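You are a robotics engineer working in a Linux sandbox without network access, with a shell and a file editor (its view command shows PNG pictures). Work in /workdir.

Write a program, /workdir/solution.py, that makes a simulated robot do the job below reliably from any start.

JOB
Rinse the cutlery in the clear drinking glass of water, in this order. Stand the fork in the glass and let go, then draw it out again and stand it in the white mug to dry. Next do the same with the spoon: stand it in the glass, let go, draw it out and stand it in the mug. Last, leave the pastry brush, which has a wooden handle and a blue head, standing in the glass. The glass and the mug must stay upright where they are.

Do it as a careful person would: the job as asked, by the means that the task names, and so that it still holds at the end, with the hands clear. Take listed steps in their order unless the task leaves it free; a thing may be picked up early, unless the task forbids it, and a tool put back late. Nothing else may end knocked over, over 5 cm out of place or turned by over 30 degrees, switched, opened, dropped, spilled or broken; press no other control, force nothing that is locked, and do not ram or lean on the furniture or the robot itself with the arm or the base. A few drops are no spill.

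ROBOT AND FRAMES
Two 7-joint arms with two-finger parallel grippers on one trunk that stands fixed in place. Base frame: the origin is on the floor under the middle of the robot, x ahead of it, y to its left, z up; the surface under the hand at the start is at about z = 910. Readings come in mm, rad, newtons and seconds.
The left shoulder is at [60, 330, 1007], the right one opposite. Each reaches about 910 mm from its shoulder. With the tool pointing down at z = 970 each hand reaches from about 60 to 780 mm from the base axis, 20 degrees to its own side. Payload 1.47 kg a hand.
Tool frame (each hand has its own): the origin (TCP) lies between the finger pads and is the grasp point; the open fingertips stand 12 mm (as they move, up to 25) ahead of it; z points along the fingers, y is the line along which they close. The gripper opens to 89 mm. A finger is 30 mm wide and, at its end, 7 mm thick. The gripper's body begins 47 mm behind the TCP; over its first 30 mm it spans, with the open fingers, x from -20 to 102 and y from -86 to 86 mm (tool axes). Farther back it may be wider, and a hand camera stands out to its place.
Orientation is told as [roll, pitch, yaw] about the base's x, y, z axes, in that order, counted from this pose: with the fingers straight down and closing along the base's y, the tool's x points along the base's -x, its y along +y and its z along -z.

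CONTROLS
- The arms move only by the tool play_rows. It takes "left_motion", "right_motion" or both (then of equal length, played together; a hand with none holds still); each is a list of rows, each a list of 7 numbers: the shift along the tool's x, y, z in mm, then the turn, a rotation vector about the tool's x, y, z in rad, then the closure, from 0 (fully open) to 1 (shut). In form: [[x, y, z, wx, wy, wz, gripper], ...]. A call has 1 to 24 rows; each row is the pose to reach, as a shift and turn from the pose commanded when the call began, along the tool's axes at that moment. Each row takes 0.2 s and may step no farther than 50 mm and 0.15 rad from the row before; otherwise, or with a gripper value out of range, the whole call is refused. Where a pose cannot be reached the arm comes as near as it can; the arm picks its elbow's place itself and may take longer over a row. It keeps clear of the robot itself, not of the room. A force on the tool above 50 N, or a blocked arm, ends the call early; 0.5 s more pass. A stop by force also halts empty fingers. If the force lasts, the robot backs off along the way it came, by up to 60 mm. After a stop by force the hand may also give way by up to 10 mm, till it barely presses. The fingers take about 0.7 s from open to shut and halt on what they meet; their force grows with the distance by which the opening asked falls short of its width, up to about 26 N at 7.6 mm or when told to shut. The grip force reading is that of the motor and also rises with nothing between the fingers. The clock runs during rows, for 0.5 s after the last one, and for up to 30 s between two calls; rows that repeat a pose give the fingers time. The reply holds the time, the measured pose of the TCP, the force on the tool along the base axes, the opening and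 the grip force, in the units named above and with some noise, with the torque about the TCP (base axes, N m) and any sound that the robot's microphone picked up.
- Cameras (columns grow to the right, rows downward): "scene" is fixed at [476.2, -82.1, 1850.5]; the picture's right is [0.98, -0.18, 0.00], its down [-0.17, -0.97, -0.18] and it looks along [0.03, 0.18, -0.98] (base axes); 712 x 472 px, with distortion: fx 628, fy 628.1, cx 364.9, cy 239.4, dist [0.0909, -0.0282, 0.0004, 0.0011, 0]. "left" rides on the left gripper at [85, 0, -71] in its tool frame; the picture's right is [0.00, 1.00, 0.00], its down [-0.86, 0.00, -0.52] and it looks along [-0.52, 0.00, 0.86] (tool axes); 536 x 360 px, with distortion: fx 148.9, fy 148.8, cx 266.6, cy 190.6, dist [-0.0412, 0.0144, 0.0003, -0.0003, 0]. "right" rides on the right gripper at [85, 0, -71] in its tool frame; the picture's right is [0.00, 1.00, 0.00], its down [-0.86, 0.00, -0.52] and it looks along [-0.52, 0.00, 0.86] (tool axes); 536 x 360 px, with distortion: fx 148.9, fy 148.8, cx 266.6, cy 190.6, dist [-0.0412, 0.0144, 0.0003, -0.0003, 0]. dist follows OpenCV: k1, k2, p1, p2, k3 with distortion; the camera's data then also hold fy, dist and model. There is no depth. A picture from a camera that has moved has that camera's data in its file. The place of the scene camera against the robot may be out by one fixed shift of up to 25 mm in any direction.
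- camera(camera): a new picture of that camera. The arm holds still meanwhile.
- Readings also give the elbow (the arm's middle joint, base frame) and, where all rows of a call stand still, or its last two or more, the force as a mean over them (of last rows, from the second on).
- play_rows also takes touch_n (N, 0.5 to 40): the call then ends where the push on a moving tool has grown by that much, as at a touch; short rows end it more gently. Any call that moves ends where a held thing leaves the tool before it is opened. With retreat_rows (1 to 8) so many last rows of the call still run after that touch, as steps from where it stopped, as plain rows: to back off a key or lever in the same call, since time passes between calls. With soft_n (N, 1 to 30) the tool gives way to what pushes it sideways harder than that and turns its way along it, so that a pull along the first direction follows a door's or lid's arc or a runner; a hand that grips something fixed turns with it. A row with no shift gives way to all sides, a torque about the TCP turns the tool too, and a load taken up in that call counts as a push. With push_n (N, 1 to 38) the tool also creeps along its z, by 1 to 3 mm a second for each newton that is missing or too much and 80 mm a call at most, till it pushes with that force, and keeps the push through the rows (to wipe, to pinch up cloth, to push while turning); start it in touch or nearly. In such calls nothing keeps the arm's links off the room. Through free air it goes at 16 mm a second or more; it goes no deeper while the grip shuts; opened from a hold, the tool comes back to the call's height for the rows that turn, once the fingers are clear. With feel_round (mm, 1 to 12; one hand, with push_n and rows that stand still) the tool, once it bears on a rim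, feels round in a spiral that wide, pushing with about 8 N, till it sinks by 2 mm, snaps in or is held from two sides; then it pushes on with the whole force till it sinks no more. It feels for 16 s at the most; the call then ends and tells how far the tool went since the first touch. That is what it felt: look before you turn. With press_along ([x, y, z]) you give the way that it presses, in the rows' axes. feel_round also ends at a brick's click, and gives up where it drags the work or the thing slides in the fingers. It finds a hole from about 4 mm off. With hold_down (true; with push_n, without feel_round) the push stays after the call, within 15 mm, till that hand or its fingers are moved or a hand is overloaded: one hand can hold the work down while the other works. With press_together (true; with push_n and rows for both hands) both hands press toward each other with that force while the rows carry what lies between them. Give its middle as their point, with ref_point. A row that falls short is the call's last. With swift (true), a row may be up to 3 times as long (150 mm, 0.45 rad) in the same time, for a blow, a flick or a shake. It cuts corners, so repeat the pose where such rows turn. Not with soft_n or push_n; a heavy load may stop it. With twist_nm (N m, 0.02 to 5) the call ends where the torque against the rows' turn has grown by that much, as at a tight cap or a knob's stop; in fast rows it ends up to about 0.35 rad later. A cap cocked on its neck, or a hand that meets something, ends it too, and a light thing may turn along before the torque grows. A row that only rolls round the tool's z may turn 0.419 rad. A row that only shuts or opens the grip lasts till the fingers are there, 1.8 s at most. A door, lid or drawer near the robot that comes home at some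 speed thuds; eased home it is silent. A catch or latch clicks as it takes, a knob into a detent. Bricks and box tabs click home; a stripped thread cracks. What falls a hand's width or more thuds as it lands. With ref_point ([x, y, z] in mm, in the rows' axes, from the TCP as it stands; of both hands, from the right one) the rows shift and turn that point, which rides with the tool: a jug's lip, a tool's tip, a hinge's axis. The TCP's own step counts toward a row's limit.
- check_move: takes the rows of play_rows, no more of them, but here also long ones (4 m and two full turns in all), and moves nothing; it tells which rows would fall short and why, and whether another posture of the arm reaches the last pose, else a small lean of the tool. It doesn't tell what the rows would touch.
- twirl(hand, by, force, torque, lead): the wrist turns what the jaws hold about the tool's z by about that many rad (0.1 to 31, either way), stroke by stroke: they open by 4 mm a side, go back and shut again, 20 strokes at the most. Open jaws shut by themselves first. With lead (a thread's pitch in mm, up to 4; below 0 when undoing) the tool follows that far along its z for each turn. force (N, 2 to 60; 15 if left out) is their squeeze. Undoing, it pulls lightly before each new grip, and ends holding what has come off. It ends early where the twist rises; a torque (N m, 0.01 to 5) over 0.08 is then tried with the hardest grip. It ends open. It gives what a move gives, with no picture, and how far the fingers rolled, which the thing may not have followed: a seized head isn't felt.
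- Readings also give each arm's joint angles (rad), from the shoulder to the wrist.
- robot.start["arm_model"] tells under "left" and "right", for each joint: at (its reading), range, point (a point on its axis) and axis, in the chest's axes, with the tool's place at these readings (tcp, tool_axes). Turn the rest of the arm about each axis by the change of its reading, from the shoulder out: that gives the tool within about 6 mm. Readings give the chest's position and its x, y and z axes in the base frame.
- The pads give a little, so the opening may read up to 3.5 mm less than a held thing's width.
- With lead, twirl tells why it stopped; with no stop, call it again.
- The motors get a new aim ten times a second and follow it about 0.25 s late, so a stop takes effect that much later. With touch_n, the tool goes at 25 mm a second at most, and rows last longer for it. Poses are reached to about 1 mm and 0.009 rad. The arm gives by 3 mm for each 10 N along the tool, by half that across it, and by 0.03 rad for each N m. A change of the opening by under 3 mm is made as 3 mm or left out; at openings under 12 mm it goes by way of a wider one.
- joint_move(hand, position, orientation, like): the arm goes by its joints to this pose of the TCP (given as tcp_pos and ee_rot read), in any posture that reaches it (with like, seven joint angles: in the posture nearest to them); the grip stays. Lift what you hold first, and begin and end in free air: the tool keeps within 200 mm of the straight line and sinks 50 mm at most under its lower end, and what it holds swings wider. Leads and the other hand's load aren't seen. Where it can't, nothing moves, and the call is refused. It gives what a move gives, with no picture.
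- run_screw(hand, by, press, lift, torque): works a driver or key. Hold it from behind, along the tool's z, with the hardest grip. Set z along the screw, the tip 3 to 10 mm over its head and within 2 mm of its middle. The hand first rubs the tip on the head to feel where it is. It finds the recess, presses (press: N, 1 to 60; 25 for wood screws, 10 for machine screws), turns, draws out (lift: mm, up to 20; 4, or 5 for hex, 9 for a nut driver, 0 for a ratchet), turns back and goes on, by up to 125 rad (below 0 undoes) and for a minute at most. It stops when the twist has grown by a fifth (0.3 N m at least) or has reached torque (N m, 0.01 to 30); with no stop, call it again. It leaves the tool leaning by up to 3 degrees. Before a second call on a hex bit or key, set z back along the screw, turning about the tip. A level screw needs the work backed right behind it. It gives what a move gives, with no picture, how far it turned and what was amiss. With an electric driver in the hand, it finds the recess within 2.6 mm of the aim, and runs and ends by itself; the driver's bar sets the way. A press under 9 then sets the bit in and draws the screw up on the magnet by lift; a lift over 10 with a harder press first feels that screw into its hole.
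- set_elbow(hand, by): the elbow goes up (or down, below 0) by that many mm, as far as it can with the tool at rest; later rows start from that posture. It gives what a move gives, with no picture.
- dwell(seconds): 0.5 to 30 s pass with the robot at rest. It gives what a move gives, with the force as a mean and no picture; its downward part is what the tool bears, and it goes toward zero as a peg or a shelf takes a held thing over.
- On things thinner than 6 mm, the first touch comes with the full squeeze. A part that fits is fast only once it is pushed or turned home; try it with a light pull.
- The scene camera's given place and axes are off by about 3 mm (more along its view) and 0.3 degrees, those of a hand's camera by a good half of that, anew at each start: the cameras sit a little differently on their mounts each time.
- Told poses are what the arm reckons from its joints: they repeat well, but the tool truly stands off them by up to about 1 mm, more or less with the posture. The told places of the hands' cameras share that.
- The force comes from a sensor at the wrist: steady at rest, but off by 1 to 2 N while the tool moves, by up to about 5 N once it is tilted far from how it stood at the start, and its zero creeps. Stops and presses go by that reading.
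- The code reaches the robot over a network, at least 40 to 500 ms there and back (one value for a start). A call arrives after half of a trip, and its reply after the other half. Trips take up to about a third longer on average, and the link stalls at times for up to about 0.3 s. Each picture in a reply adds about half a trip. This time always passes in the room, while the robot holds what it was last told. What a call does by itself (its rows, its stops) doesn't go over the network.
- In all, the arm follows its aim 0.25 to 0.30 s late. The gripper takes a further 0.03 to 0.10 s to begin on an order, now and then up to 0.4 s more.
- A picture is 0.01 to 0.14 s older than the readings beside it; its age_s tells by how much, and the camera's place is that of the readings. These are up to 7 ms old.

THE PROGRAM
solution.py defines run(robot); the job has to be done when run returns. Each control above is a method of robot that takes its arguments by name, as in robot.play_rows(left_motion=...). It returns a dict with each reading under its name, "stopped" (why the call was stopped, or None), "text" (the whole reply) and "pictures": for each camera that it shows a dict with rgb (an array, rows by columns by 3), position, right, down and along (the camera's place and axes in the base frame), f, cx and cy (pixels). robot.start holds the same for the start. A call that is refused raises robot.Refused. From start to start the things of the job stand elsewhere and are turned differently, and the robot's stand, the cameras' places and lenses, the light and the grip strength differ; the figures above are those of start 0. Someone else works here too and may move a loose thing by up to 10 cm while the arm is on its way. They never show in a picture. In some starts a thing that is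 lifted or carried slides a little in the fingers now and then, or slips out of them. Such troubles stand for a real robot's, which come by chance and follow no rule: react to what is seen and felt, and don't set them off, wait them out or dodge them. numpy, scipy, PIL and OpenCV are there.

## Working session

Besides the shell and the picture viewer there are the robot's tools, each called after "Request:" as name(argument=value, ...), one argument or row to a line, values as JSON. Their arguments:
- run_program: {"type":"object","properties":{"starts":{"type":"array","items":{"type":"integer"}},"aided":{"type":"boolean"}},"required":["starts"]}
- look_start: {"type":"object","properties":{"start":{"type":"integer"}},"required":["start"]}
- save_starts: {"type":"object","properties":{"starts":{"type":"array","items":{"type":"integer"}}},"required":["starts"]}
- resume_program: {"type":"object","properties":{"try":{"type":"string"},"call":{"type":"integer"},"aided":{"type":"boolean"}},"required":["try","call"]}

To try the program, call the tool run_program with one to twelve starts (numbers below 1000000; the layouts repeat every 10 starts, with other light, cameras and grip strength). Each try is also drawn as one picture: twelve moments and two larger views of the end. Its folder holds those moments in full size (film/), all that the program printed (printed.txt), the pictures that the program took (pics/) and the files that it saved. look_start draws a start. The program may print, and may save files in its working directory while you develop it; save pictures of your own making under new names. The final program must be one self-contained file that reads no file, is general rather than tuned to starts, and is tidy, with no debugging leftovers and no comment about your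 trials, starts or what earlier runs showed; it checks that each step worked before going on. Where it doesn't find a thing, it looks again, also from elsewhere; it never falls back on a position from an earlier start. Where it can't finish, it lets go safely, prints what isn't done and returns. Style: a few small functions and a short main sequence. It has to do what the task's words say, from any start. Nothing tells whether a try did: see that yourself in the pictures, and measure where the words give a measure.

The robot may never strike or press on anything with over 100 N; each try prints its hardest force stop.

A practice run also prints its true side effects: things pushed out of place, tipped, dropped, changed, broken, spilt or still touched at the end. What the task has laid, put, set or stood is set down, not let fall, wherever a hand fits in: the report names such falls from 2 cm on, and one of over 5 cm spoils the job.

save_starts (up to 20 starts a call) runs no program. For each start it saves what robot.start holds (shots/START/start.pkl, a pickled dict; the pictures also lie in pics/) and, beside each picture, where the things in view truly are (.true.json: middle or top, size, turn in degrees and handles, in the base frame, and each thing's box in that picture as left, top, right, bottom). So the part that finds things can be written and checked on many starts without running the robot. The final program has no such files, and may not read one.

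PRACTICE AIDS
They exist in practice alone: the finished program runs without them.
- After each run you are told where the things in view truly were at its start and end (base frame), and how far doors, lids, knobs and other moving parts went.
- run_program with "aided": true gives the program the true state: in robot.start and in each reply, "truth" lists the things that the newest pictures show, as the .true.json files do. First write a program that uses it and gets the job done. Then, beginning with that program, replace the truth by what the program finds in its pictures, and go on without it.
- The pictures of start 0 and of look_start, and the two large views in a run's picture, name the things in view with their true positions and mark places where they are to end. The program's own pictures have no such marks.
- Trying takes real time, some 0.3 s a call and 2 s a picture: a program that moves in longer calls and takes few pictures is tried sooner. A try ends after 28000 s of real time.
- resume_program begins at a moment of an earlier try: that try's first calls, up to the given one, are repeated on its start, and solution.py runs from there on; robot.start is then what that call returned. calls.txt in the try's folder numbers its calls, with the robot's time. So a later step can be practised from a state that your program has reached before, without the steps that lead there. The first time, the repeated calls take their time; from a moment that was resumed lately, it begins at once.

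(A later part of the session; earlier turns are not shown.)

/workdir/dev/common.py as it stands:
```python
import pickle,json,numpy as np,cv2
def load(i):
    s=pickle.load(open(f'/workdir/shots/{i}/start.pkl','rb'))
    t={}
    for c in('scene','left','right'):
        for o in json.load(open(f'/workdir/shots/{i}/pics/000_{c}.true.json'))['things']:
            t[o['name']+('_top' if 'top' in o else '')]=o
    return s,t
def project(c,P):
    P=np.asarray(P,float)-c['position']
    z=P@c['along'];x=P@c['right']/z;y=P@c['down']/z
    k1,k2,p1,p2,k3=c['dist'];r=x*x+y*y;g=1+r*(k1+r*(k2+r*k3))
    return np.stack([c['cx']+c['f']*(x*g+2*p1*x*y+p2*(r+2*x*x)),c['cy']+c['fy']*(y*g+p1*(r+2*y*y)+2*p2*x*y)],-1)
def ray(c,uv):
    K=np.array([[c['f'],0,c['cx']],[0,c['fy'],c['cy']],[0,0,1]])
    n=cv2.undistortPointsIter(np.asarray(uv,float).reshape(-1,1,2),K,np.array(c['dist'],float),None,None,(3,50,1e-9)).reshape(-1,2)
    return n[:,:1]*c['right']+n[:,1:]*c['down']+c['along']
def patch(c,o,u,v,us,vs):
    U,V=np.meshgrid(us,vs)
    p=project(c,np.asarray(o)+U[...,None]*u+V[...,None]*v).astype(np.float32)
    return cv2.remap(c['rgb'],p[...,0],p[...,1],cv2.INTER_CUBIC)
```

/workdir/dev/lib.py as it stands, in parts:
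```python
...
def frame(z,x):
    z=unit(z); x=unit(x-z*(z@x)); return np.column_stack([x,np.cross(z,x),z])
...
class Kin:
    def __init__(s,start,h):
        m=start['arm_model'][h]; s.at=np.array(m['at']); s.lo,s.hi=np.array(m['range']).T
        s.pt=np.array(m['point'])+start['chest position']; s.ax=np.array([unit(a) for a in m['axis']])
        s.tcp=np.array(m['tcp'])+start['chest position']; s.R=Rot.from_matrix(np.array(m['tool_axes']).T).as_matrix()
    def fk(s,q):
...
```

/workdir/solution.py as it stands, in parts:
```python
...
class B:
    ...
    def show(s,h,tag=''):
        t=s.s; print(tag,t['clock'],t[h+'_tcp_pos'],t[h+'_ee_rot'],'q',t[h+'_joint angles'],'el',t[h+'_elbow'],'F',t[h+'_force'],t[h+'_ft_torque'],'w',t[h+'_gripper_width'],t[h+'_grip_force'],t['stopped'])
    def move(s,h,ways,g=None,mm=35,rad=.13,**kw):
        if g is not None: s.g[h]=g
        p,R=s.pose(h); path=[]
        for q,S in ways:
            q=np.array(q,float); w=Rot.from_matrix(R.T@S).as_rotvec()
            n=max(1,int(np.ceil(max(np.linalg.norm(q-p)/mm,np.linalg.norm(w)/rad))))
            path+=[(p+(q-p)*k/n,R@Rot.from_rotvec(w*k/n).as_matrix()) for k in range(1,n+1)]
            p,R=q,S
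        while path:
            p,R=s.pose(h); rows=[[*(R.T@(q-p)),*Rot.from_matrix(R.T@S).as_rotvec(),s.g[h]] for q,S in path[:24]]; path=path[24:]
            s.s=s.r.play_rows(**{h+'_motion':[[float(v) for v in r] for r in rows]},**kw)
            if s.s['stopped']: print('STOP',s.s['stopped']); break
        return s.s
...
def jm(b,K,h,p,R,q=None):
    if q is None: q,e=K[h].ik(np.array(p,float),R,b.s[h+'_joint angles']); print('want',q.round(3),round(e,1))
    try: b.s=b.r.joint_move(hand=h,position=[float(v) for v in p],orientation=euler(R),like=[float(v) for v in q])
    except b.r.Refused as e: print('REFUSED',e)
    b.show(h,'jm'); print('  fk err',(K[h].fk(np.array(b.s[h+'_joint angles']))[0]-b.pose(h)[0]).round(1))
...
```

```bash
cd /workdir/dev; cat > p1_geom.py <<'E'
import itertools

import cv2
import numpy as np
from scipy.spatial.transform import Rotation

COUNTER = 910.0
UP = np.array([0.0, 0.0, 1.0])
TOOL_DOWN = np.diag([-1.0, 1.0, -1.0, 1.0])


class Trouble(Exception):
    """A step did not work."""


# ---------------------------------------------------------------- poses (4 x 4, mm)

def shift(x=0.0, y=0.0, z=0.0):
    pose = np.eye(4)
    pose[:3, 3] = x, y, z
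    return pose


def turn(axes, *degrees):
    pose = np.eye(4)
    pose[:3, :3] = Rotation.from_euler(axes, degrees, degrees=True).as_matrix()
    return pose


def inverse(pose):
    return np.linalg.inv(pose)


def place(poses, points):
    """The points, given in each of the poses' frames, in the outer frame."""
    return points @ np.swapaxes(poses[..., :3, :3], -1, -2) + poses[..., None, :3, 3]


def rotation_vector(matrices):
    return Rotation.from_matrix(matrices[..., :3, :3]).as_rotvec()


def between(a, b, share):
    """The pose at that share of the way from a to b."""
    pose = a + (b - a) * share
    step = rotation_vector(inverse(a) @ b) * share
    pose[..., :3, :3] = a[..., :3, :3] @ Rotation.from_rotvec(step).as_matrix()
    return pose


def gap(a, b):
    """Distance (mm) and angle (rad) between two poses."""
    step = inverse(a) @ b
    return np.linalg.norm(step[:3, 3]), np.linalg.norm(rotation_vector(step))


def aimed(point, heading, pitch):
    """Tool pose with the fingers swung up from straight down toward a heading, camera on top."""
    return shift(*point) @ turn("ZY", heading + 180, pitch) @ TOOL_DOWN


def bearing(vector):
    return np.degrees(np.arctan2(vector[1], vector[0]))

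E
cat > p2_kin.py <<'E'

# ---------------------------------------------------------------- arm model

def hand_balls(opening):
    """Balls (x, y, z, radius) that cover the gripper, in the tool frame."""
    half = opening / 2
    balls = [(-45, 0, -100, 24), (88, 0, -82, 24), (58, 0, -107, 12)]
    balls += [(0, 0, z, 45) for z in (-170, -215, -262)]
    for side in (-1, 1):
        balls += [(x, side * (half + 4), z, 8) for x in (-8, 8) for z in (17, 2, -13)]
        balls += [(0, side * (half + 16), -30, 15), (0, side * (39 + 0.75 * half), -45 - half / 2, 15)]
        balls += [(0, side * 23, z, radius) for z, radius in ((-70, 30), (-100, 32), (-130, 35))]
    return np.array(balls, float)


class Chain:
    """Kinematics of one arm, for many postures at once."""

    def __init__(self, model, chest):
        self.at = np.array(model["at"])
        self.low, self.high = np.array(model["range"]).T
        self.points = np.array(model["point"]) + chest
        self.axes = np.array(model["axis"]) / np.linalg.norm(model["axis"], axis=1)[:, None]
        self.tool = shift(*np.add(model["tcp"], chest))
        self.tool[:3, :3] = Rotation.from_matrix(np.transpose(model["tool_axes"])).as_matrix()
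        self.twists = np.zeros((7, 4, 4))
        self.twists[:, :3, :3] = np.cross(np.eye(3), self.axes[:, None])
        self.twists[:, :3, 3] = np.cross(self.points, self.axes)

    def links(self, q):
        angle = (q - self.at)[..., None, None]
        steps = np.eye(4) + np.sin(angle) * self.twists + (1 - np.cos(angle)) * (self.twists @ self.twists)
        return np.stack(list(itertools.accumulate(np.moveaxis(steps, -3, 0), np.matmul)), -3)

    def pose(self, q):
        return self.links(q)[..., 6, :, :] @ self.tool

    def solve(self, goals, q, rounds):
        """Move the postures onto the goal poses by least joint motion; also tells what is left."""
        for _ in range(rounds):
            links = self.links(q)
            tool = links[:, 6] @ self.tool
            miss = np.c_[goals[:, :3, 3] - tool[:, :3, 3], 200 * rotation_vector(goals @ inverse(tool))]
            axes = (links[..., :3, :3] @ self.axes[..., None])[..., 0]
            levers = tool[:, None, :3, 3] - place(links, self.points[:, None])[:, :, 0]
            effect = np.concatenate([np.cross(axes, levers), 200 * axes], 2)
            damped = effect.swapaxes(1, 2) @ effect + 100 * np.eye(6)
            step = (effect @ np.linalg.solve(damped, miss[..., None]))[..., 0]
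            q = q + step / np.maximum(1, np.abs(step).max(1, keepdims=True) / 0.4)
        return q, np.linalg.norm(miss, axis=1)

    def first_guess(self, goals, swivel):
        """Elbow-up postures that face the goals, with the hand rolled about right."""
        q = np.tile([0.0, 0.1, 0.0, 1.5, 0.0, 1.2, 0.0], (len(goals), 1))
        wrist = place(goals, np.array([[0, 0, -240.0]]))[:, 0] - self.points[0]
        q[:, 0] = np.arctan2(wrist[:, 1], wrist[:, 0]) * self.axes[0, 2] - swivel
        q[:, 2] = swivel
        left = inverse(self.pose(q)) @ goals
        roll = np.arctan2(left[:, 1, 0] - left[:, 0, 1], left[:, 0, 0] + left[:, 1, 1])
        q[:, 6] = roll * np.sign(self.axes[6] @ self.tool[:3, 2])
        return q

    def follow(self, ways, swivel):
        """Postures along each way (a row of poses) and whether the way can be followed."""
        q, miss = self.solve(ways[:, 0], self.first_guess(ways[:, 0], swivel), 25)
        q[:, 6] = (q[:, 6] + np.pi) % (2 * np.pi) - np.pi
        postures, fine = [q], miss < 1
        for k, share in itertools.product(range(1, ways.shape[1]), (1 / 3, 2 / 3, 1)):
            q, miss = self.solve(between(ways[:, k - 1], ways[:, k], share), q, 5)
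            fine &= (miss < 1) & (np.abs(q - postures[-1]).max(1) < 0.7)
            postures.append(q)
        return np.stack(postures, 1), fine

    def balls(self, q, at_tool):
        """Balls that cover the arm in these postures; at_tool ride in the tool frame."""
        links = self.links(q)
        shoulder, elbow, wrist = (place(links[..., k, :, :], self.points[[k]]) for k in (0, 3, 5))
        joints = np.concatenate([shoulder, elbow, wrist], -2)
        shares = np.array([[1, 0, 0], [.5, .5, 0], [0, 1, 0], [0, .7, .3], [0, .45, .55], [0, .2, .8], [0, 0, 1]])
        centres = np.concatenate([shares @ joints, place(links[..., 6, :, :] @ self.tool, at_tool[:, :3])], -2)
        radii = np.r_[80, 80, 95, 90, 85, 85, 80, at_tool[:, 3]]
        return np.concatenate([centres, np.broadcast_to(radii[:, None], centres.shape[:-1] + (1,))], -1)

E
sed -i 's/pose\[:3, :3\] = Rotation.from_euler(axes, degrees, degrees=True).as_matrix()/pose[:3, :3] = Rotation.from_euler(axes, np.squeeze(degrees), degrees=True).as_matrix()/' p1_geom.py
cat > a3.py <<'E'
from common import *
exec(open('p1_geom.py').read()+open('p2_kin.py').read())
s,_=load(9);C={h:Chain(s['arm_model'][h],s['chest position']) for h in('left','right')}
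log=pickle.load(open('../runs/003_start9/log.pkl','rb'))
def get(t,c): return [e for e in log if e[0]==t and e[1]==c][0][2]
def draw(c,B,sc=1.5):
    im=cv2.resize(c['rgb'],None,fx=sc,fy=sc)
    for b in B:
        v=b[:3]-c['position']; d=np.linalg.norm(v)
        if v@c['along']<b[3]+20: continue
        a=np.cross(v,[.3,.2,1]);a/=np.linalg.norm(a);e=np.cross(v/d,a);t=np.linspace(0,6.28,30)[:,None]
        p=project(c,b[:3]+b[3]*(a*np.cos(t)+e*np.sin(t)))*sc
        if np.abs(p).max()<3000: cv2.polylines(im,[p.astype(np.int32)],True,(255,0,0),1)
    return im
qa=np.array([0.429, -0.363, 0.023, 2.142, -0.501, 0.696, 0.728]); qr=np.array([0.145, 0.003, -0.096, 2.278, 1.737, 1.651, -2.276]);ql=np.array([0.538, 0.061, -0.07, 1.527, 0.009, 1.552, -0.929])
print(C['left'].pose(qa).round(2), aimed([540,150,1170],0,45).round(2))
a=draw(get('45','right'),C['left'].balls(qa,hand_balls(0)))
b=draw(get('side0','scene'),np.vstack([C['left'].balls(ql,hand_balls(0)),C['right'].balls(qr,hand_balls(89))]),540/472)
c=get('45','right')
for x,z,col in((610,1448,(0,255,0)),(640,1410,(0,0,255))):
    p=project(c,np.c_[np.full(20,x),np.linspace(50,900,20),np.full(20,z)])*1.5; cv2.polylines(a,[p.astype(np.int32)],False,col,1)
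cv2.imwrite('/tmp/s.png',np.hstack([a,b])[...,::-1])
import time;t=time.time()
G=np.array([[aimed([x,y,1100],h,p),aimed([x,y,1000],h,p)] for x in(400,600,750) for y in(-100,100) for h in range(0,360,30) for p in(0,30,60)])
Q,ok=C['left'].follow(G,0.);print(len(G),ok.mean(),time.time()-t)
print(c['position'])
E
python3 a3.py
```

```text
[[ 7.10000e-01  0.00000e+00  7.10000e-01  5.40480e+02]
 [-1.00000e-02 -1.00000e+00  1.00000e-02  1.49480e+02]
 [ 7.10000e-01 -1.00000e-02 -7.10000e-01  1.17001e+03]
 [ 0.00000e+00  0.00000e+00  0.00000e+00  1.00000e+00]] [[ 7.10e-01 -0.00e+00  7.10e-01  5.40e+02]
 [-0.00e+00 -1.00e+00 -0.00e+00  1.50e+02]
 [ 7.10e-01  0.00e+00 -7.10e-01  1.17e+03]
 [ 0.00e+00  0.00e+00  0.00e+00  1.00e+00]]
216 0.5092592592592593 0.03431963920593262
[ 481.6 -143.2 1201.5]
```

View /tmp/s.png

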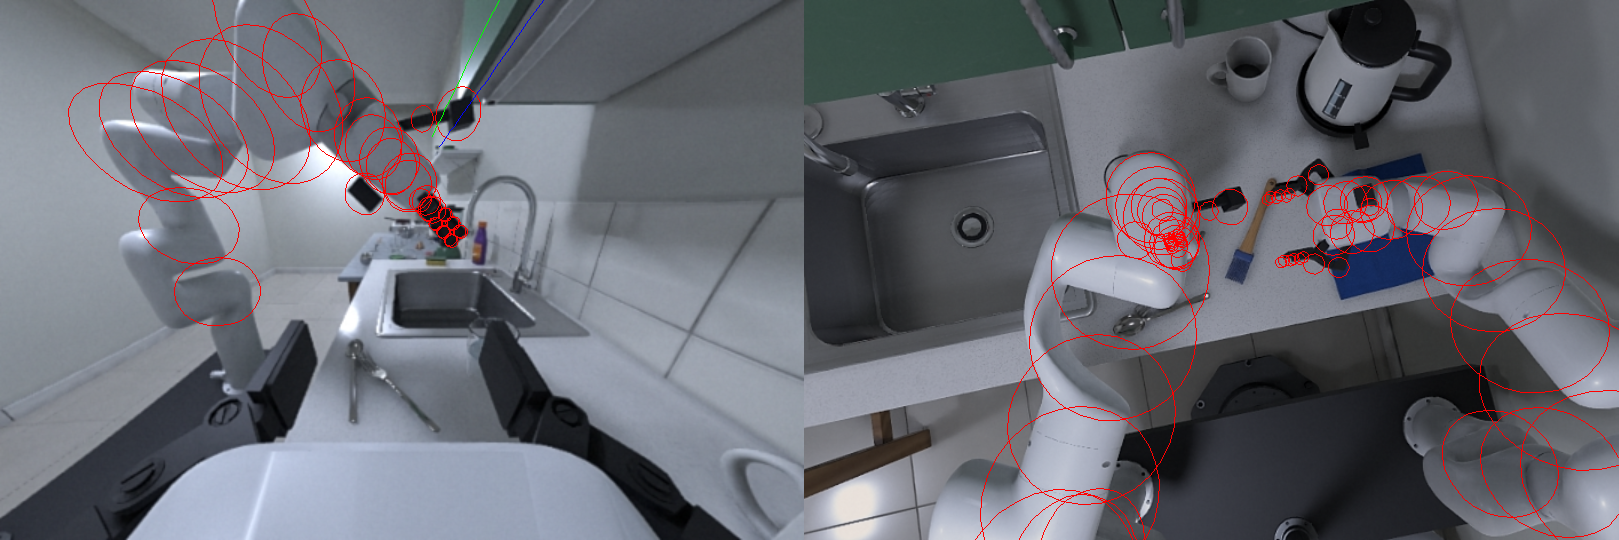

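```bash
cd /workdir/dev; python3 - <<'E'
s=open('p2_kin.py').read()
a=s.index('    def balls(')
s=s[:a]+'''    def balls(self, q, at_tool):
        """Balls that cover the arm in these postures; at_tool ride in the tool frame."""
        links = self.links(q)
        shoulder, elbow, wrist = (place(links[..., k, :, :], self.points[[k]]) for k in (0, 3, 5))
        lobe = place(links[..., 4, :, :], self.points[[5]] + 65 * np.sign(self.points[0, 1]) * self.axes[5])
        shares = np.array([[1, 0, 0, 0], [.5, .5, 0, 0], [0, 1, 0, 0], [0, .7, .3, 0], [0, .45, .55, 0],
                           [0, .25, .15, .6], [0, 0, 0, 1], [0, 0, 1, 0]])
        centres = np.concatenate([shares @ np.concatenate([shoulder, elbow, wrist, lobe], -2),
                                  place(links[..., 6, :, :] @ self.tool, at_tool[:, :3])], -2)
        radii = np.r_[80, 80, 95, 85, 70, 60, 55, 58, at_tool[:, 3]]
        return np.concatenate([centres, np.broadcast_to(radii[:, None], centres.shape[:-1] + (1,))], -1)

'''
open('p2_kin.py','w').write(s)
E
cat > p3_things.py <<'E'

# ---------------------------------------------------------------- the things

class Utensil:
    """Own frame: x runs from the handle to the head, z = 0 is the top that it lies on."""

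    def __init__(self, name, neck, stations):
        self.name, self.neck = name, neck
        stations = np.array(stations, float)
        self.along = np.linspace(stations[0, 0], stations[-1, 0], 60)
        self.half, self.edge, self.keel = (np.interp(self.along, stations[:, 0], stations[:, k]) for k in (1, 2, 3))
        self.spine = np.c_[self.along, 0 * self.along, self.keel]
        self.sides = [np.c_[self.along, side * self.half, self.edge] for side in (-1, 1)]
        self.skin = np.vstack([self.spine, *self.sides])
        self.balls = np.c_[self.along, 0 * self.along, self.edge, self.half + 4][np.linspace(2, 57, 11).astype(int)]
        self.pose = None      # in the base frame, while no hand holds it
        self.vessel = None    # the vessel that it stands in

    def at(self, along):
        return np.array([along, 0, np.interp(along, self.along, self.edge)])

    def width(self, along):
        return 2 * np.interp(along, self.along, self.half)

    def balls_at(self, pose):
        return np.c_[place(pose, self.balls[:, :3]), self.balls[:, 3]]


class Vessel:
    def __init__(self, name, floor, rim, bore_floor, bore_rim, radius):
        self.name, self.radius = name, radius
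        self.floor, self.rim = COUNTER + floor, COUNTER + rim
        self.bores = bore_floor, bore_rim
        self.centre = None

    def bore(self, z):
        return np.interp(z, (self.floor, self.rim), self.bores)


def make_things():
    """Stations of a utensil: place along it, half width, height of the edge and of the keel."""
    fork = Utensil("fork", -5, [(-97.5, 2, 1.5, 1.5), (-92, 5, 2, 2), (-50, 4.7, 5.5, 5.5), (0, 3.5, 9, 9), (15, 3.5, 8, 8),
                                (40, 12.5, 2.5, 2), (60, 12.5, 3, 3), (80, 12, 11, 11), (97.5, 11, 21, 21)])
    spoon = Utensil("spoon", 5, [(-94.5, 2, 1.5, 1.5), (-89, 5.5, 2, 2), (-26, 4.5, 8, 8), (25, 3, 11, 11), (33, 4, 10, 9),
                                 (45, 15, 10, 3), (62, 19.5, 11, 0.5), (80, 15, 14, 5), (90, 9, 16, 11), (94.5, 2, 17, 17)])
    brush = Utensil("pastry brush", 0, [(-103, 3, 5, 5), (-96, 9, 5, 5), (-40, 8.5, 5, 5), (47, 12, 5, 5), (49, 18, 5, 5), (103, 17, 5, 5)])
    return fork, spoon, brush, Vessel("glass", 12, 92, 31, 37, 40), Vessel("mug", 7, 95, 34, 35, 40)

E
cat > p4_arm.py <<'E'

# ---------------------------------------------------------------- keeping clear

FAR = 9000
ROOM = {"counter": ((230, -FAR, 0), (FAR, FAR, COUNTER)),
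        "cupboards": ((520, -FAR, 1420), (FAR, FAR, FAR)),
        "cupboard light": ((600, -FAR, 1398), (FAR, FAR, FAR)),
        "tap": ((640, 370, 0), (FAR, FAR, 1270)),
        "kettle": ((570, -FAR, 0), (FAR, -175, 1160)),
        "side wall": ((-FAR, -FAR, 0), (FAR, -540, FAR)),
        "head": ((-FAR, -90, 0), (60, 90, FAR))}


def clearance(balls, vessels, others, skip=()):
    """Least gap between the balls of each posture and the room, the vessels and other balls."""
    centres = balls[..., :3].astype(np.float32)
    gaps = np.full(centres.shape[:-1], np.inf, np.float32)
    for name, (low, high) in ROOM.items():
        if name not in skip:
            out = np.maximum(np.float32(low) - centres, centres - np.float32(high))
            gaps = np.minimum(gaps, np.linalg.norm(np.maximum(out, 0), axis=-1) + np.minimum(out.max(-1), 0))
    for vessel in vessels:
        side = np.linalg.norm(centres[..., :2] - vessel.centre, axis=-1) - vessel.radius
        above = centres[..., 2] - vessel.rim
        gaps = np.minimum(gaps, np.hypot(np.maximum(side, 0), np.maximum(above, 0)) + np.minimum(np.maximum(side, above), 0))
    others = np.float32(others)
    squares = (centres ** 2).sum(-1)[..., None] + (others[:, :3] ** 2).sum(-1) - 2 * centres @ others[:, :3].T
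    gaps = np.minimum(gaps, (np.sqrt(np.maximum(squares, 0)) - others[:, 3]).min(-1))
    return (gaps - balls[..., 3]).min(-1)


def shortfall(value, wanted):
    return np.maximum(wanted - value, 0)


# ---------------------------------------------------------------- one arm

class Arm(Chain):
    def __init__(self, cell, side):
        super().__init__(cell.state["arm_model"][side], cell.state["chest position"])
        self.cell, self.side = cell, side
        self.opening = 89.0
        self.load = None      # the utensil in the fingers
        self.hold = None      # its pose in the tool frame

    def read(self, name):
        return np.array(self.cell.state[f"{self.side}_{name}"], float)

    @property
    def q(self):
        return self.read("joint angles")

    @property
    def tcp(self):
        return shift(*self.read("tcp_pos")) @ turn("xyz", *np.degrees(self.read("ee_rot"))) @ TOOL_DOWN

    def riding(self):
        hand = hand_balls(float(self.read("gripper_width")))
        return np.vstack([hand, self.load.balls_at(self.hold)]) if self.load else hand

    def body(self):
        return self.balls(self.q, self.riding())

    def choose(self, ways, dislike, at_tool, others, skip=()):
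        """The best of the ways that can be followed clear of everything: its number and postures."""
        ways, best = np.array(ways), None
        for swivel in (0.0, 0.5, -0.5):
            postures, fine = self.follow(ways, swivel)
            slack = np.minimum(postures - self.low, self.high - postures).min((1, 2))
            usable = np.flatnonzero(fine & (slack > 0.12))
            if not len(usable):
                continue
            postures = postures[usable]
            room = clearance(self.balls(postures, at_tool), self.cell.known_vessels(), others, skip).min(1)
            cost = (np.array(dislike)[usable] + (shortfall(room, 30) / 10) ** 2 + 1000 * (room < 3) + abs(swivel)
                    + 8 * shortfall(slack[usable], 0.45) + 10 * shortfall(postures[..., 3].min(1), 0.8))
            if best is None or cost.min() < best[0]:
                best = cost.min(), usable[cost.argmin()], postures[cost.argmin()], room[cost.argmin()]
        if best is None or best[0] >= 1000:
            raise Trouble(f"the {self.side} arm has no clear way")
        debug(self.side, "chose", best[1], "of", len(ways), "cost %.1f room %.0f" % (best[0], best[3]), best[2][0].round(2), best[2][-1].round(2))
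        return best[1], best[2]

    def route(self, goal):
        """Corner postures of a clear joint path to the goal."""
        others, riding = self.cell.balls_around(self), self.riding()
        random = self.cell.random

        def judge(corners):
            steps = np.linspace(corners[:, :-1], corners[:, 1:], 11, axis=2).reshape(len(corners), -1, 7)
            balls = self.balls(steps, riding)
            room = clearance(balls, self.cell.known_vessels(), others)
            lack = shortfall(room, np.minimum(30, np.minimum(room[:, :1], room[:, -1:]) - 3))
            cost = np.linalg.norm(np.diff(corners, axis=1), axis=2).sum(1) + lack.max(1) / 2 + lack.mean(1)
            if self.load:
                cost += self.cell.astray(balls[:, :, -6, :3]).mean(1) / 15
            return cost, lack.max(1), room.min(1)

        best = np.linspace(self.q, goal, 4)
        cost, lack, room = (v[0] for v in judge(best[None]))
        if lack == 0 and not self.load:
            return best[[0, -1]]
        for attempt in range(14):
            corners = np.repeat(best[None], 60, 0)
            spread = random.uniform(0.03, 0.6, (59, 1, 1)) * [1, .7, .5, 1, 1, 1, 1]
            corners[1:, 1:3] += spread * (random.normal(size=(59, 1, 7)) + 0.5 * random.normal(size=(59, 2, 7)))
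            corners[:, 1:3] = np.clip(corners[:, 1:3], self.low + 0.15, self.high - 0.15)
            costs, lacks, rooms = judge(corners)
            best, lack, room = corners[costs.argmin()], lacks[costs.argmin()], rooms[costs.argmin()]
            if lack < 3 and attempt >= 2:
                break
        debug(self.side, "route", attempt, "lack %.0f room %.0f" % (lack, room))
        if room < 5 and lack > 3:
            raise Trouble(f"the {self.side} arm has no clear route")
        return best

    def travel(self, goal):
        """Go through free air to a posture."""
        if np.abs(goal - self.q).max() < 0.01:
            return
        corners = self.route(goal)
        for a, b in zip(corners, corners[1:]):
            for q in np.linspace(a, b, 2 + int(np.abs(b - a).max() / 0.9))[1:]:
                pose = self.pose(q)
                angles = Rotation.from_matrix((pose @ TOOL_DOWN)[:3, :3]).as_euler("xyz")
                self.call("joint_move", hand=self.side, position=pose[:3, 3].tolist(),
                          orientation=angles.tolist(), like=q.tolist())

    def move(self, *poses, step=25.0, touch=None):
        """Go straight through the poses; with touch (N), tell whether it met something."""
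        path = [self.tcp]
        for pose in poses:
            start = path[-1]
            length, angle = gap(start, pose)
            count = int(max(length / step, angle / min(0.12, step / 150))) + 1
            path += [between(start, pose, (k + 1) / count) for k in range(count)]
        for k in range(1, len(path), 24):
            steps = inverse(self.tcp) @ np.array(path[k:k + 24])
            if self.rows(np.c_[steps[:, :3, 3], rotation_vector(steps)], **({"touch_n": touch} if touch else {})):
                return True
        if gap(self.tcp, path[-1])[0] > 6:
            raise Trouble(f"the {self.side} arm fell short")
        return False

    def grip(self, opening):
        self.opening = opening
        self.rows(np.zeros((3, 6)))
        return float(self.read("gripper_width"))

    def rows(self, steps, **options):
        closure = np.full(len(steps), 1 - self.opening / 89)
        return self.call("play_rows", **{f"{self.side}_motion": np.c_[steps, closure].tolist()}, **options)

    def call(self, control, **arguments):
        try:
            self.cell.state = getattr(self.cell.robot, control)(**arguments)
        except self.cell.robot.Refused as refusal:
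            raise Trouble(f"{control} was refused: {refusal}")
        stopped = self.cell.state["stopped"]
        if self.load and self.opening == 0 and self.read("gripper_width") < 0.8:
            lost, self.load = self.load, None
            raise Trouble(f"the {lost.name} slipped out")
        if stopped and "as much as was asked" not in stopped:
            raise Trouble(stopped)
        return bool(stopped)

E
cat > p6_job.py <<'E'

# ---------------------------------------------------------------- the work place

class Cell:
    """The robot and what it knows of the things around it."""

    def __init__(self, robot):
        self.robot, self.state = robot, robot.start
        self.random = np.random.default_rng(0)
        self.left, self.right = Arm(self, "left"), Arm(self, "right")
        self.fork, self.spoon, self.brush, self.glass, self.mug = make_things()
        self.utensils, self.vessels = (self.fork, self.spoon, self.brush), (self.glass, self.mug)

    def known_vessels(self):
        return [v for v in self.vessels if v.centre is not None]

    def loose_balls(self, but=None):
        found = [u.balls_at(u.pose) for u in self.utensils if u.pose is not None and u is not but]
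        return np.vstack(found + [(0, 0, 0, 1)])

    def balls_around(self, arm):
        return np.vstack([self.loose_balls(), self.other(arm).body()])

    def other(self, arm):
        return self.right if arm is self.left else self.left

    def astray(self, points):
        """How far carried things are from the low air over the middle of the counter."""
        return np.linalg.norm(points - np.clip(points, (460, -60, 0), (800, 130, 1080)), axis=-1)


def park(arm):
    side = np.sign(arm.points[0, 1])
    ways = [[aimed((250, side * 330, 1190), -side * heading, 25)] * 2 for heading in (30, 45)]
    arm.travel(arm.choose(ways, [0, 1], arm.riding(), arm.cell.loose_balls())[1][0])


# ---------------------------------------------------------------- taking from the counter

def lying_level(pose):
    return shift(*pose[:2, 3], COUNTER) @ turn("Z", bearing(pose[:3, 0]))


def counter_grips(utensil):
    """Tool poses with the fingertips on the counter astride the utensil, and how little each is liked."""
    for along, pitch, roll, camera in itertools.product((0, -12, 10, -30, -45), (0, -10, 10, -20, 20), (0, -8, 8), (0, 180)):
        grip = lying_level(utensil.pose) @ shift(utensil.neck + along) @ turn("YXZ", pitch, roll, camera) @ TOOL_DOWN
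        grip = grip @ shift(z=-17)
        tips = place(grip, np.array([(x, y, 25.0) for x in (-15, 15) for y in (-20, 20)]))
        yield shift(z=COUNTER - tips[:, 2].min()) @ grip, abs(along) / 8 + (pitch / 12) ** 2 + abs(roll) / 5


def plan_pick(arm, utensil):
    grips, dislike = zip(*counter_grips(utensil))
    ways = [[shift(z=25) @ grip @ shift(z=-95), shift(z=12) @ grip, grip, shift(z=110) @ grip] for grip in grips]
    best, postures = arm.choose(ways, dislike, hand_balls(utensil.width(utensil.neck) + 22), arm.cell.loose_balls(utensil), {"counter"})
    return ways[best], postures


def pick(arm, utensil):
    cell = arm.cell
    way, postures = plan_pick(arm, utensil)
    park(cell.other(arm))
    arm.grip(utensil.width(utensil.neck) + 22)
    arm.travel(postures[0])
    see_lying(cell, utensil, arm)
    arm.move(shift(z=50) @ way[2])
    see_lying(cell, utensil, arm)
    arm.move(shift(z=8) @ way[2])
    if not arm.move(shift(z=-5) @ way[2], step=0.8, touch=3):
        raise Trouble("the fingers did not meet the counter")
    width = arm.grip(0)
    debug("picked", width, arm.read("tcp_pos"), way[2][:3, 3].round(1))
    if width < 2:
        raise Trouble(f"the fingers missed the {utensil.name}")
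    take(arm, utensil, utensil.pose)
    see_held(cell, arm, [arm])
    arm.move(way[3], step=15)
    see_held(cell, arm, [arm])


def take(arm, utensil, pose):
    """Note that the shut fingers hold the utensil, which they have centred."""
    hold = inverse(arm.tcp) @ pose
    hold = turn("Z", -np.degrees(np.arcsin(hold[1, 0])) * np.sign(hold[0, 0])) @ hold if abs(hold[0, 0]) > 0.7 else hold
    hold[1, 3] = 0
    arm.load, arm.hold, utensil.pose, utensil.vessel = utensil, hold, None, None


def let_go(arm, opening):
    utensil, arm.load = arm.load, None
    utensil.pose = arm.tcp @ arm.hold
    arm.grip(opening)


# ---------------------------------------------------------------- from hand to hand

def handle_grip(utensil, slant=25, roll=0):
    """Tool pose, in the utensil's frame, that takes the end of the handle from behind."""
    return shift(*utensil.at(utensil.along[0] + 19)) @ turn("XYZ", roll, 90 - slant, 180) @ shift(z=-4)


def hand_over(giver, taker):
    cell, utensil = giver.cell, giver.load
    flip = 0 if giver.hold[2, 2] < 0 else 180
    grip = handle_grip(utensil, 25, flip)
    offers, dislike = [], []
    for x, y, z, heading, slope in itertools.product((440, 490, 540), (-20, 40, 100), (1030, 1070, 1120, 1170), (-60, -80, -100), (40, 55)):
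        offers.append(shift(x, y, z) @ turn("ZYX", heading, slope, flip))
        dislike.append(abs(x - 490) / 40 + abs(y - 40) / 60 + (z - 1030) / 50)
    offers = np.array(offers)
    taking = np.stack([offers @ grip @ shift(z=-80), offers @ grip, shift(z=40) @ offers @ grip], 1)
    giving = np.stack([offers @ inverse(giver.hold), offers @ inverse(giver.hold) @ shift(z=-70)], 1)
    postures, fine = taker.follow(taking, 0.0)
    fine &= clearance(taker.balls(postures, hand_balls(45)), cell.known_vessels(), cell.loose_balls()).min(1) > 25
    fine &= np.minimum(postures - taker.low, taker.high - postures).min((1, 2)) > 0.3
    best, giver_postures = giver.choose(giving, np.array(dislike) + 1000 * ~fine, giver.riding(), cell.loose_balls())
    giver.travel(giver_postures[0])
    taker.grip(45)
    taker.travel(postures[best, 0])
    see_held(cell, giver, [giver, taker])
    pose = giver.tcp @ giver.hold
    taker.move(pose @ grip @ shift(z=-50), pose @ grip, step=15)
    width = taker.grip(0)
    debug("handed", width, taker.read("force"), giver.read("force"))
    if width < 2:
        raise Trouble(f"the {taker.side} hand missed the {utensil.name}")
    let_go(giver, 40)
    take(taker, utensil, utensil.pose)
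    giver.move(giver.tcp @ shift(z=-70))
    see_held(cell, taker, [giver, taker])
    taker.move(shift(z=40) @ taker.tcp)


# ---------------------------------------------------------------- into and out of a vessel

def leaning(utensil, vessel, lean, face, margin):
    """Pose on the floor of a vessel at the origin, head toward its +x wall; and the gap left at the rim."""
    pose = turn("YX", 90 - lean, face)
    points = place(pose, utensil.skin)
    points[:, 2] += (rise := vessel.floor - points[:, 2].min())
    inside = points[points[:, 2] < vessel.rim + 2]
    reach = np.sqrt(vessel.bore(inside[:, 2]) ** 2 - inside[:, 1] ** 2)
    ahead = (reach - inside[:, 0]).min() - margin
    return shift(ahead, 0, rise) @ pose, (reach + inside[:, 0] + ahead).min()


def way_in(utensil, vessel, lean, face):
    """Poses of the utensil over the rim, on the floor, and leant to the rim, for a vessel at the origin."""
    spare = leaning(utensil, vessel, lean, face, 0)[1]
    down = leaning(utensil, vessel, lean, face, np.clip(0.3 * spare, 4, 10))[0]
    rest = max(angle for angle in range(10, 55) if leaning(utensil, vessel, angle, face, 2.5)[1] > 2.5)
    over = shift(z=vessel.rim - vessel.floor + 15) @ down
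    over[0, 3] -= place(over, utensil.spine[-8:]).mean(0)[0]
    return np.array([over, down, shift(z=1) @ leaning(utensil, vessel, rest, face, 2.5)[0]])


def plan_stand(arm, vessel):
    cell, utensil = arm.cell, arm.load
    ways, dislike = [], []
    for lean, face in itertools.product((15, 21, 27), (0, 180)):
        way = way_in(utensil, vessel, lean, face)
        for heading in range(-180, 180, 10):
            ways.append(turn("Z", heading) @ way)
            dislike.append(abs(lean - 18) / 6 + face / 90 + abs(heading + 20) / 40)
    tools = shift(*vessel.centre) @ np.array(ways) @ inverse(arm.hold)
    tools = np.concatenate([shift(z=15) @ tools[:, :1], tools[:, 1:], tools[:, 2:] @ shift(z=-70)], 1)
    best, postures = arm.choose(tools, dislike, hand_balls(36), cell.loose_balls())
    return ways[best], postures


def watch(arm, vessel, busy):
    """Bring the hand's camera to see, from the side, the other arm work at a vessel."""
    cell = arm.cell
    target = np.r_[vessel.centre, vessel.rim + 20]
    worker = cell.other(arm)
    facing = bearing(worker.pose(busy[-1])[:3, 2])
    ways, dislike = [], []
    for heading, distance, rise in itertools.product(range(0, 140, 15), (200, 250, 310, 380), (25, 38, 50)):
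        ways.append([aimed(target, heading, 90 - rise) @ shift(z=-distance) @ turn("Y", 10) @ shift(-85, 0, 71)] * 2)
        dislike.append(distance / 60 + 5 * np.cos(np.radians(heading - facing)) ** 2 + abs(rise - 35) / 15)
    others = np.vstack([cell.loose_balls(), worker.balls(busy[::3], hand_balls(45)).reshape(-1, 4)])
    return arm.choose(ways, dislike, hand_balls(40), others)[1][0]


def stand(arm, vessel):
    cell, utensil, helper = arm.cell, arm.load, arm.cell.other(arm)
    way, postures = plan_stand(arm, vessel)
    lookout = watch(helper, vessel, postures)
    try:
        helper.travel(lookout)
        arm.travel(postures[0])
    except Trouble as trouble:
        debug("detour", trouble)
        park(helper)
        arm.travel(postures[0])
        helper.travel(lookout)
    see_held(cell, arm, [arm, helper])
    over, down, rest = shift(*vessel.centre) @ way @ inverse(arm.hold)
    arm.move(over, shift(z=12) @ down, step=10)
    touched = arm.move(shift(z=-4) @ down, step=0.7, touch=2.5)
    rise = arm.tcp[2, 3] - down[2, 3]
    debug("floor", touched, round(rise, 1), arm.read("force"))
    see_held(cell, arm, [arm, helper])
    arm.move(shift(z=rise + 1.5) @ down, shift(z=rise) @ rest, step=6)
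    see_held(cell, arm, [arm, helper])
    let_go(arm, 36)
    utensil.vessel = vessel
    arm.move(arm.tcp @ shift(z=-70), step=15)
    see_standing(cell, utensil, [arm, helper])
    return over, down


def draw_out(arm, utensil, back):
    cell = arm.cell
    arm.grip(45)
    arm.move(utensil.pose @ handle_grip(utensil), step=12)
    width = arm.grip(0)
    debug("regrip", width, arm.read("force"))
    if width < 2:
        raise Trouble(f"the fingers missed the {utensil.name}")
    take(arm, utensil, utensil.pose)
    arm.move(shift(z=8) @ back[1], back[0], shift(z=15) @ back[0], step=10)
    see_held(cell, arm, [arm, cell.other(arm)])


def run(robot):
    cell = Cell(robot)
    try:
        see_scene(cell)
        park(cell.left)
        park(cell.right)
        see_scene(cell)
        for utensil in cell.utensils:
            pick(cell.right, utensil)
            hand_over(cell.right, cell.left)
            back = stand(cell.left, cell.glass)
            if utensil is not cell.brush:
                draw_out(cell.left, utensil, back)
                stand(cell.left, cell.mug)
            park(cell.right)
            park(cell.left)
            see_scene(cell)
    except Trouble as trouble:
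        print("not done:", trouble)
        snap(cell, "fail", None, None, ["scene", "left", "right"])
    finish(cell)
E
cat > p5_aided.py <<'E'

import pickle, time
LOG = []
def debug(*a): print(*a)
def snap(cell, tag, utensil, pose, cams):
    truth = {}
    for c in cams:
        r = cell.robot.camera(camera=c)
        t = {o['name'] + ('_top' if 'top' in o else ''): o for o in r.get('truth', [])}
        truth.update(t)
        LOG.append((tag, c, r['pictures'][c], dict(state={k: v for k, v in cell.state.items() if k not in ('pictures', 'truth')}, truth=t, name=utensil and utensil.name, pose=pose, vessels={v.name: v.centre for v in cell.vessels})))
    if utensil and utensil.name in truth:
        o = truth[utensil.name]
        print('  [%d %.0fs]' % (len(LOG) - 1, cell.state['clock']), tag, utensil.name, 'true', o['centre'], o['yaw'], o['tilt'], o['foot_top_z'], 'mine', place(pose, np.array([[0, 0, o['size'][2] / 2]]))[0].round(0), round(bearing(pose[:3, 0])), round(np.degrees(np.arccos(pose[2, 2]))), 'glass', truth.get('tumbler_top', {}).get('top'), 'mug', truth.get('mug_top', {}).get('top'))
    return truth
def use(cell, truth):
    for v, n in ((cell.glass, 'tumbler_top'), (cell.mug, 'mug_top')):
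        if n in truth: v.centre = np.array(truth[n]['top'][:2])
def see_scene(cell):
    t = snap(cell, 'scene', None, None, ['scene']); use(cell, t)
    for u in cell.utensils:
        if u.name in t and u.vessel is None: u.pose = shift(*t[u.name]['centre'][:2], COUNTER) @ turn('Z', t[u.name]['yaw'])
def see_lying(cell, utensil, arm): use(cell, snap(cell, 'lying', utensil, utensil.pose, [arm.side]))
def see_held(cell, arm, eyes): use(cell, snap(cell, 'held', arm.load, arm.tcp @ arm.hold, [a.side for a in eyes]))
def see_standing(cell, utensil, eyes): use(cell, snap(cell, 'standing', utensil, utensil.pose, [a.side for a in eyes]))
def finish(cell): pickle.dump(LOG, open('log.pkl', 'wb'))

E
cat p1_geom.py p2_kin.py p3_things.py p4_arm.py p5_aided.py p6_job.py > ../solution.py
cat > fake.py <<'E'
# kinematic stand-in for the robot, to check the planning offline
import sys,time,json,pickle,numpy as np
from common import load
src=open('../solution.py').read(); M={}; exec(src,M)
class Fake:
    class Refused(Exception): pass
    def __init__(s,i):
        s.start,t=load(i); s.truth=list(t.values()); s.C={h:M['Chain'](s.start['arm_model'][h],s.start['chest position']) for h in('left','right')}
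        s.q={h:np.array(s.start[h+'_joint angles']) for h in s.C}; s.w={h:89 for h in s.C}; s.n=0
    def st(s,stop=None):
        r={'stopped':stop,'clock':0,'truth':s.truth,'pictures':s.start['pictures']}; s.n+=1
        for h in s.C:
            T=s.C[h].pose(s.q[h]); r[h+'_tcp_pos']=T[:3,3].round(1); r[h+'_ee_rot']=M['Rotation'].from_matrix((T@M['TOOL_DOWN'])[:3,:3]).as_euler('xyz'); r[h+'_joint angles']=s.q[h]; r[h+'_gripper_width']=max(s.w[h],9); r[h+'_force']=[0,0,0]
        return r
    def camera(s,camera): return s.st()
    def joint_move(s,hand,position,orientation,like): s.q[hand]=np.array(like); return s.st()
    def play_rows(s,left_motion=None,right_motion=None,touch_n=None):
        h='left' if left_motion else 'right'; rows=np.array(left_motion or right_motion); T=s.C[h].pose(s.q[h])
        for r in rows[:len(rows)*2//3 if touch_n else None]:
            D=M['shift'](*r[:3]); D[:3,:3]=M['Rotation'].from_rotvec(r[3:6]).as_matrix(); s.q[h]=s.C[h].solve((T@D)[None],s.q[h][None],8)[0][0]; s.w[h]=89*(1-r[6])
        return s.st('as much as was asked' if touch_n else None)
if __name__=='__main__':
  M['finish']=lambda c:0
  for i in map(int,sys.argv[1:]):
    t=time.time(); f=Fake(i); print('== start',i); M['run'](f); print('calls',f.n,'cpu',round(time.time()-t,1))
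E
python3 fake.py 9 2>&1 | grep -v "^  \[" | cut -c1-170; python3 fake.py 0 1 2 3 4 5 6 7 8 2>&1 | grep "==\|not done\|calls\|detour\|Error"
```

```text
== start 9
left chose 0 of 2 cost 0.0 room 50 [-0.41 -1.12 -0.03  2.27  0.33  1.72 -0.85] [-0.41 -1.12 -0.03  2.27  0.33  1.72 -0.85]
right chose 0 of 2 cost 0.0 room 50 [-0.41 -1.12 -0.03  2.27  0.33  1.72 -0.85] [-0.41 -1.12 -0.03  2.27  0.33  1.72 -0.85]
right chose 1 of 150 cost 0.3 room 41 [ 0.83  0.71  0.    0.77 -0.    1.66 -0.88] [ 0.83  0.69  0.    0.84 -0.    1.61 -0.88]
left chose 0 of 2 cost 0.0 room 50 [-0.41 -1.12 -0.03  2.27  0.33  1.72 -0.85] [-0.41 -1.12 -0.03  2.27  0.33  1.72 -0.85]
right route 2 lack 0 room 34
picked 9.0 [491.7 145.1 934.6] [491.7 145.  935. ]
right chose 98 of 216 cost 0.0 room 40 [0.4  0.1  0.06 1.84 0.75 1.11 1.54] [0.34 0.05 0.01 1.75 0.72 1.28 1.56]
right route 2 lack 0 room 41
handed 9.0 [0. 0. 0.] [0. 0. 0.]
left chose 16 of 216 cost 0.5 room 42 [ 0.23 -0.26  0.    1.95  0.11  0.76 -0.16] [ 0.3  -0.62 -0.03  2.65  0.34  0.16 -0.39]
right chose 49 of 120 cost 3.7 room 73 [ 0.57  0.12  0.05  2.01  1.66  0.37 -1.88] [ 0.57  0.12  0.05  2.01  1.66  0.37 -1.88]
left route 2 lack 0 room -21
floor True 1.6 [0. 0. 0.]
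regrip 9.0 [0. 0. 0.]
left chose 160 of 216 cost 1.6 room 28 [ 0.6   0.42 -0.07  1.29 -0.25  0.55  0.35] [ 0.7   0.29 -0.19  1.7  -0.39  0.26  0.53]
right chose 6 of 120 cost 10.2 room 32 [ 0.31 -0.12  0.29  2.31 -1.99  0.62  2.29] [ 0.31 -0.12  0.29  2.31 -1.99  0.62  2.29]
left route 5 lack 3 room 13
floor True 1.6 [0. 0. 0.]
right chose 0 of 2 cost 0.0 room 50 [-0.41 -1.12 -0.03  2.27  0.33  1.72 -0.85] [-0.41 -1.12 -0.03  2.27  0.33  1.72 -0.85]
right route 2 lack 0 room 32
left chose 0 of 2 cost 0.0 room 50 [-0.41 -1.12 -0.03  2.27  0.33  1.72 -0.85] [-0.41 -1.12 -0.03  2.27  0.33  1.72 -0.85]
left route 2 lack 0 room 34
right chose 0 of 150 cost 0.0 room 42 [ 0.97  0.51  0.    1.1  -0.    1.53  2.38] [ 0.97  0.5   0.    1.14 -0.    1.5   2.38]
left chose 0 of 2 cost 0.0 room 50 [-0.41 -1.12 -0.03  2.27  0.33  1.72 -0.85] [-0.41 -1.12 -0.03  2.27  0.33  1.72 -0.85]
right route 2 lack 0 room 42
picked 9.0 [406.2 171.9 934.6] [406.2 171.9 935. ]
right chose 98 of 216 cost 0.0 room 43 [ 0.39  0.1   0.06  1.86  0.76  1.1  -1.62] [ 0.33  0.05  0.01  1.77  0.72  1.28 -1.6 ]
right route 2 lack 0 room 42
handed 9.0 [0. 0. 0.] [0. 0. 0.]
left chose 16 of 216 cost 0.5 room 40 [ 0.23 -0.24  0.    1.94  0.11  0.75 -0.16] [ 0.35 -0.6  -0.04  2.7   0.49  0.04 -0.53]
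right chose 49 of 120 cost 3.7 room 72 [ 0.57  0.12  0.05  2.01  1.66  0.37 -1.88] [ 0.57  0.12  0.05  2.01  1.66  0.37 -1.88]
left route 2 lack 0 room -22
floor True 1.5 [0. 0. 0.]
regrip 9.0 [0. 0. 0.]
left chose 160 of 216 cost 7.7 room 5 [ 0.59  0.46 -0.07  1.25 -0.24  0.55  0.34] [ 0.81  0.3  -0.33  1.76 -0.46  0.15  0.62]
right chose 35 of 120 cost 10.3 room 20 [ 0.19 -0.31 -0.01  2.06  0.47  0.6  -0.62] [ 0.19 -0.31 -0.01  2.06  0.47  0.6  -0.62]
right route 2 lack 0 room 20
left route 2 lack 0 room 16
floor True 1.5 [0. 0. 0.]
right chose 0 of 2 cost 0.0 room 50 [-0.41 -1.12 -0.03  2.27  0.33  1.72 -0.85] [-0.41 -1.12 -0.03  2.27  0.33  1.72 -0.85]
left chose 0 of 2 cost 0.0 room 50 [-0.41 -1.12 -0.03  2.27  0.33  1.72 -0.85] [-0.41 -1.12 -0.03  2.27  0.33  1.72 -0.85]
right chose 0 of 150 cost 0.0 room 43 [ 0.58  0.23  0.    1.5  -0.    1.41  1.16] [ 0.58  0.23  0.    1.53 -0.    1.38  1.16]
left chose 0 of 2 cost 0.0 room 50 [-0.41 -1.12 -0.03  2.27  0.33  1.72 -0.85] [-0.41 -1.12 -0.03  2.27  0.33  1.72 -0.85]
right route 2 lack 0 room 36
picked 9.0 [515.  -31.  934.6] [515. -31. 935.]
right chose 98 of 216 cost 0.0 room 41 [ 0.39  0.1   0.06  1.85  0.76  1.11 -1.61] [ 0.34  0.05  0.01  1.76  0.72  1.28 -1.59]
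right route 2 lack 0 room 41
handed 9.0 [0. 0. 0.] [0. 0. 0.]
left chose 88 of 216 cost 0.6 room 49 [ 0.24 -0.34 -0.    2.06  0.14  0.63 -0.19] [ 0.35 -0.67 -0.05  2.72  0.44  0.04 -0.49]
right chose 49 of 120 cost 3.7 room 73 [ 0.57  0.12  0.05  2.01  1.66  0.37 -1.88] [ 0.57  0.12  0.05  2.01  1.66  0.37 -1.88]
left route 2 lack 0 room -20
floor True 1.5 [0. 0. 0.]
right chose 0 of 2 cost 0.0 room 50 [-0.41 -1.12 -0.03  2.27  0.33  1.72 -0.85] [-0.41 -1.12 -0.03  2.27  0.33  1.72 -0.85]
left chose 0 of 2 cost 0.0 room 50 [-0.41 -1.12 -0.03  2.27  0.33  1.72 -0.85] [-0.41 -1.12 -0.03  2.27  0.33  1.72 -0.85]
calls 227 cpu 5.6
== start 0
    t=time.time(); f=Fake(i); print('== start',i); M['run'](f); print('calls',f.n,'cpu',round(time.time()-t,1))
ValueError: cannot convert float NaN to integer
```

```bash
cd /workdir/dev; python3 - <<'E'
s=open('p4_arm.py').read()
s=s.replace("shortfall(room, np.minimum(30, np.minimum(room[:, :1], room[:, -1:]) - 3))","shortfall(room, wanted)")
s=s.replace("""        random = self.cell.random
""","""        random = self.cell.random
        ends = clearance(self.balls(np.array([self.q, goal]), riding), self.cell.known_vessels(), others)
        if ends[1] < 3:
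            raise Trouble(f"the {self.side} arm's goal is not clear")
        wanted = np.minimum(30, np.minimum(ends[0] - 3 + 3 * np.arange(33), ends[1] - 3 + 3 * np.arange(33)[::-1]))
""")
s=s.replace("if room < 5 and lack > 3:","if room < min(8, ends.min() - 3):")
open('p4_arm.py','w').write(s)
s=open('p6_job.py').read()
s=s.replace("""        helper.travel(lookout)
        arm.travel(postures[0])
    except Trouble as trouble:
        debug("detour", trouble)
        park(helper)
        arm.travel(postures[0])
        helper.travel(lookout)
""","""        arm.travel(postures[0])
    except Trouble as trouble:
        debug("detour", trouble)
        park(helper)
        arm.travel(postures[0])
    helper.travel(lookout)
""")
open('p6_job.py','w').write(s)
E
cat p1_geom.py p2_kin.py p3_things.py p4_arm.py p5_aided.py p6_job.py > ../solution.py;  python3 fake.py 0 2>&1 | tail -12 | cut -c1-200
```

```text
  [3 0s] lying fork true [658.0, 54.0, 921.0] -171.0 0 [910.0, 932.0] mine [658.  54. 921.] -171 0 glass [635.0, 186.0, 922.0] mug [820.0, 17.0, 917.0]
picked 9.0 [657.2  53.9 938.2] [657.2  53.9 938.6]
  [4 0s] held fork true [658.0, 54.0, 921.0] -171.0 0 [910.0, 932.0] mine [658.  54. 921.] -171 0 glass [635.0, 186.0, 922.0] mug [820.0, 17.0, 917.0]
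Traceback (most recent call last):
  File "/workdir/dev/fake.py", line 25, in <module>
    t=time.time(); f=Fake(i); print('== start',i); M['run'](f); print('calls',f.n,'cpu',round(time.time()-t,1))
                                                   ~~~~~~~~^^^
  File "<string>", line 628, in run
  File "<string>", line 473, in pick
  File "<string>", line 391, in see_held
  File "<string>", line 381, in snap
ValueError: cannot convert float NaN to integer
```

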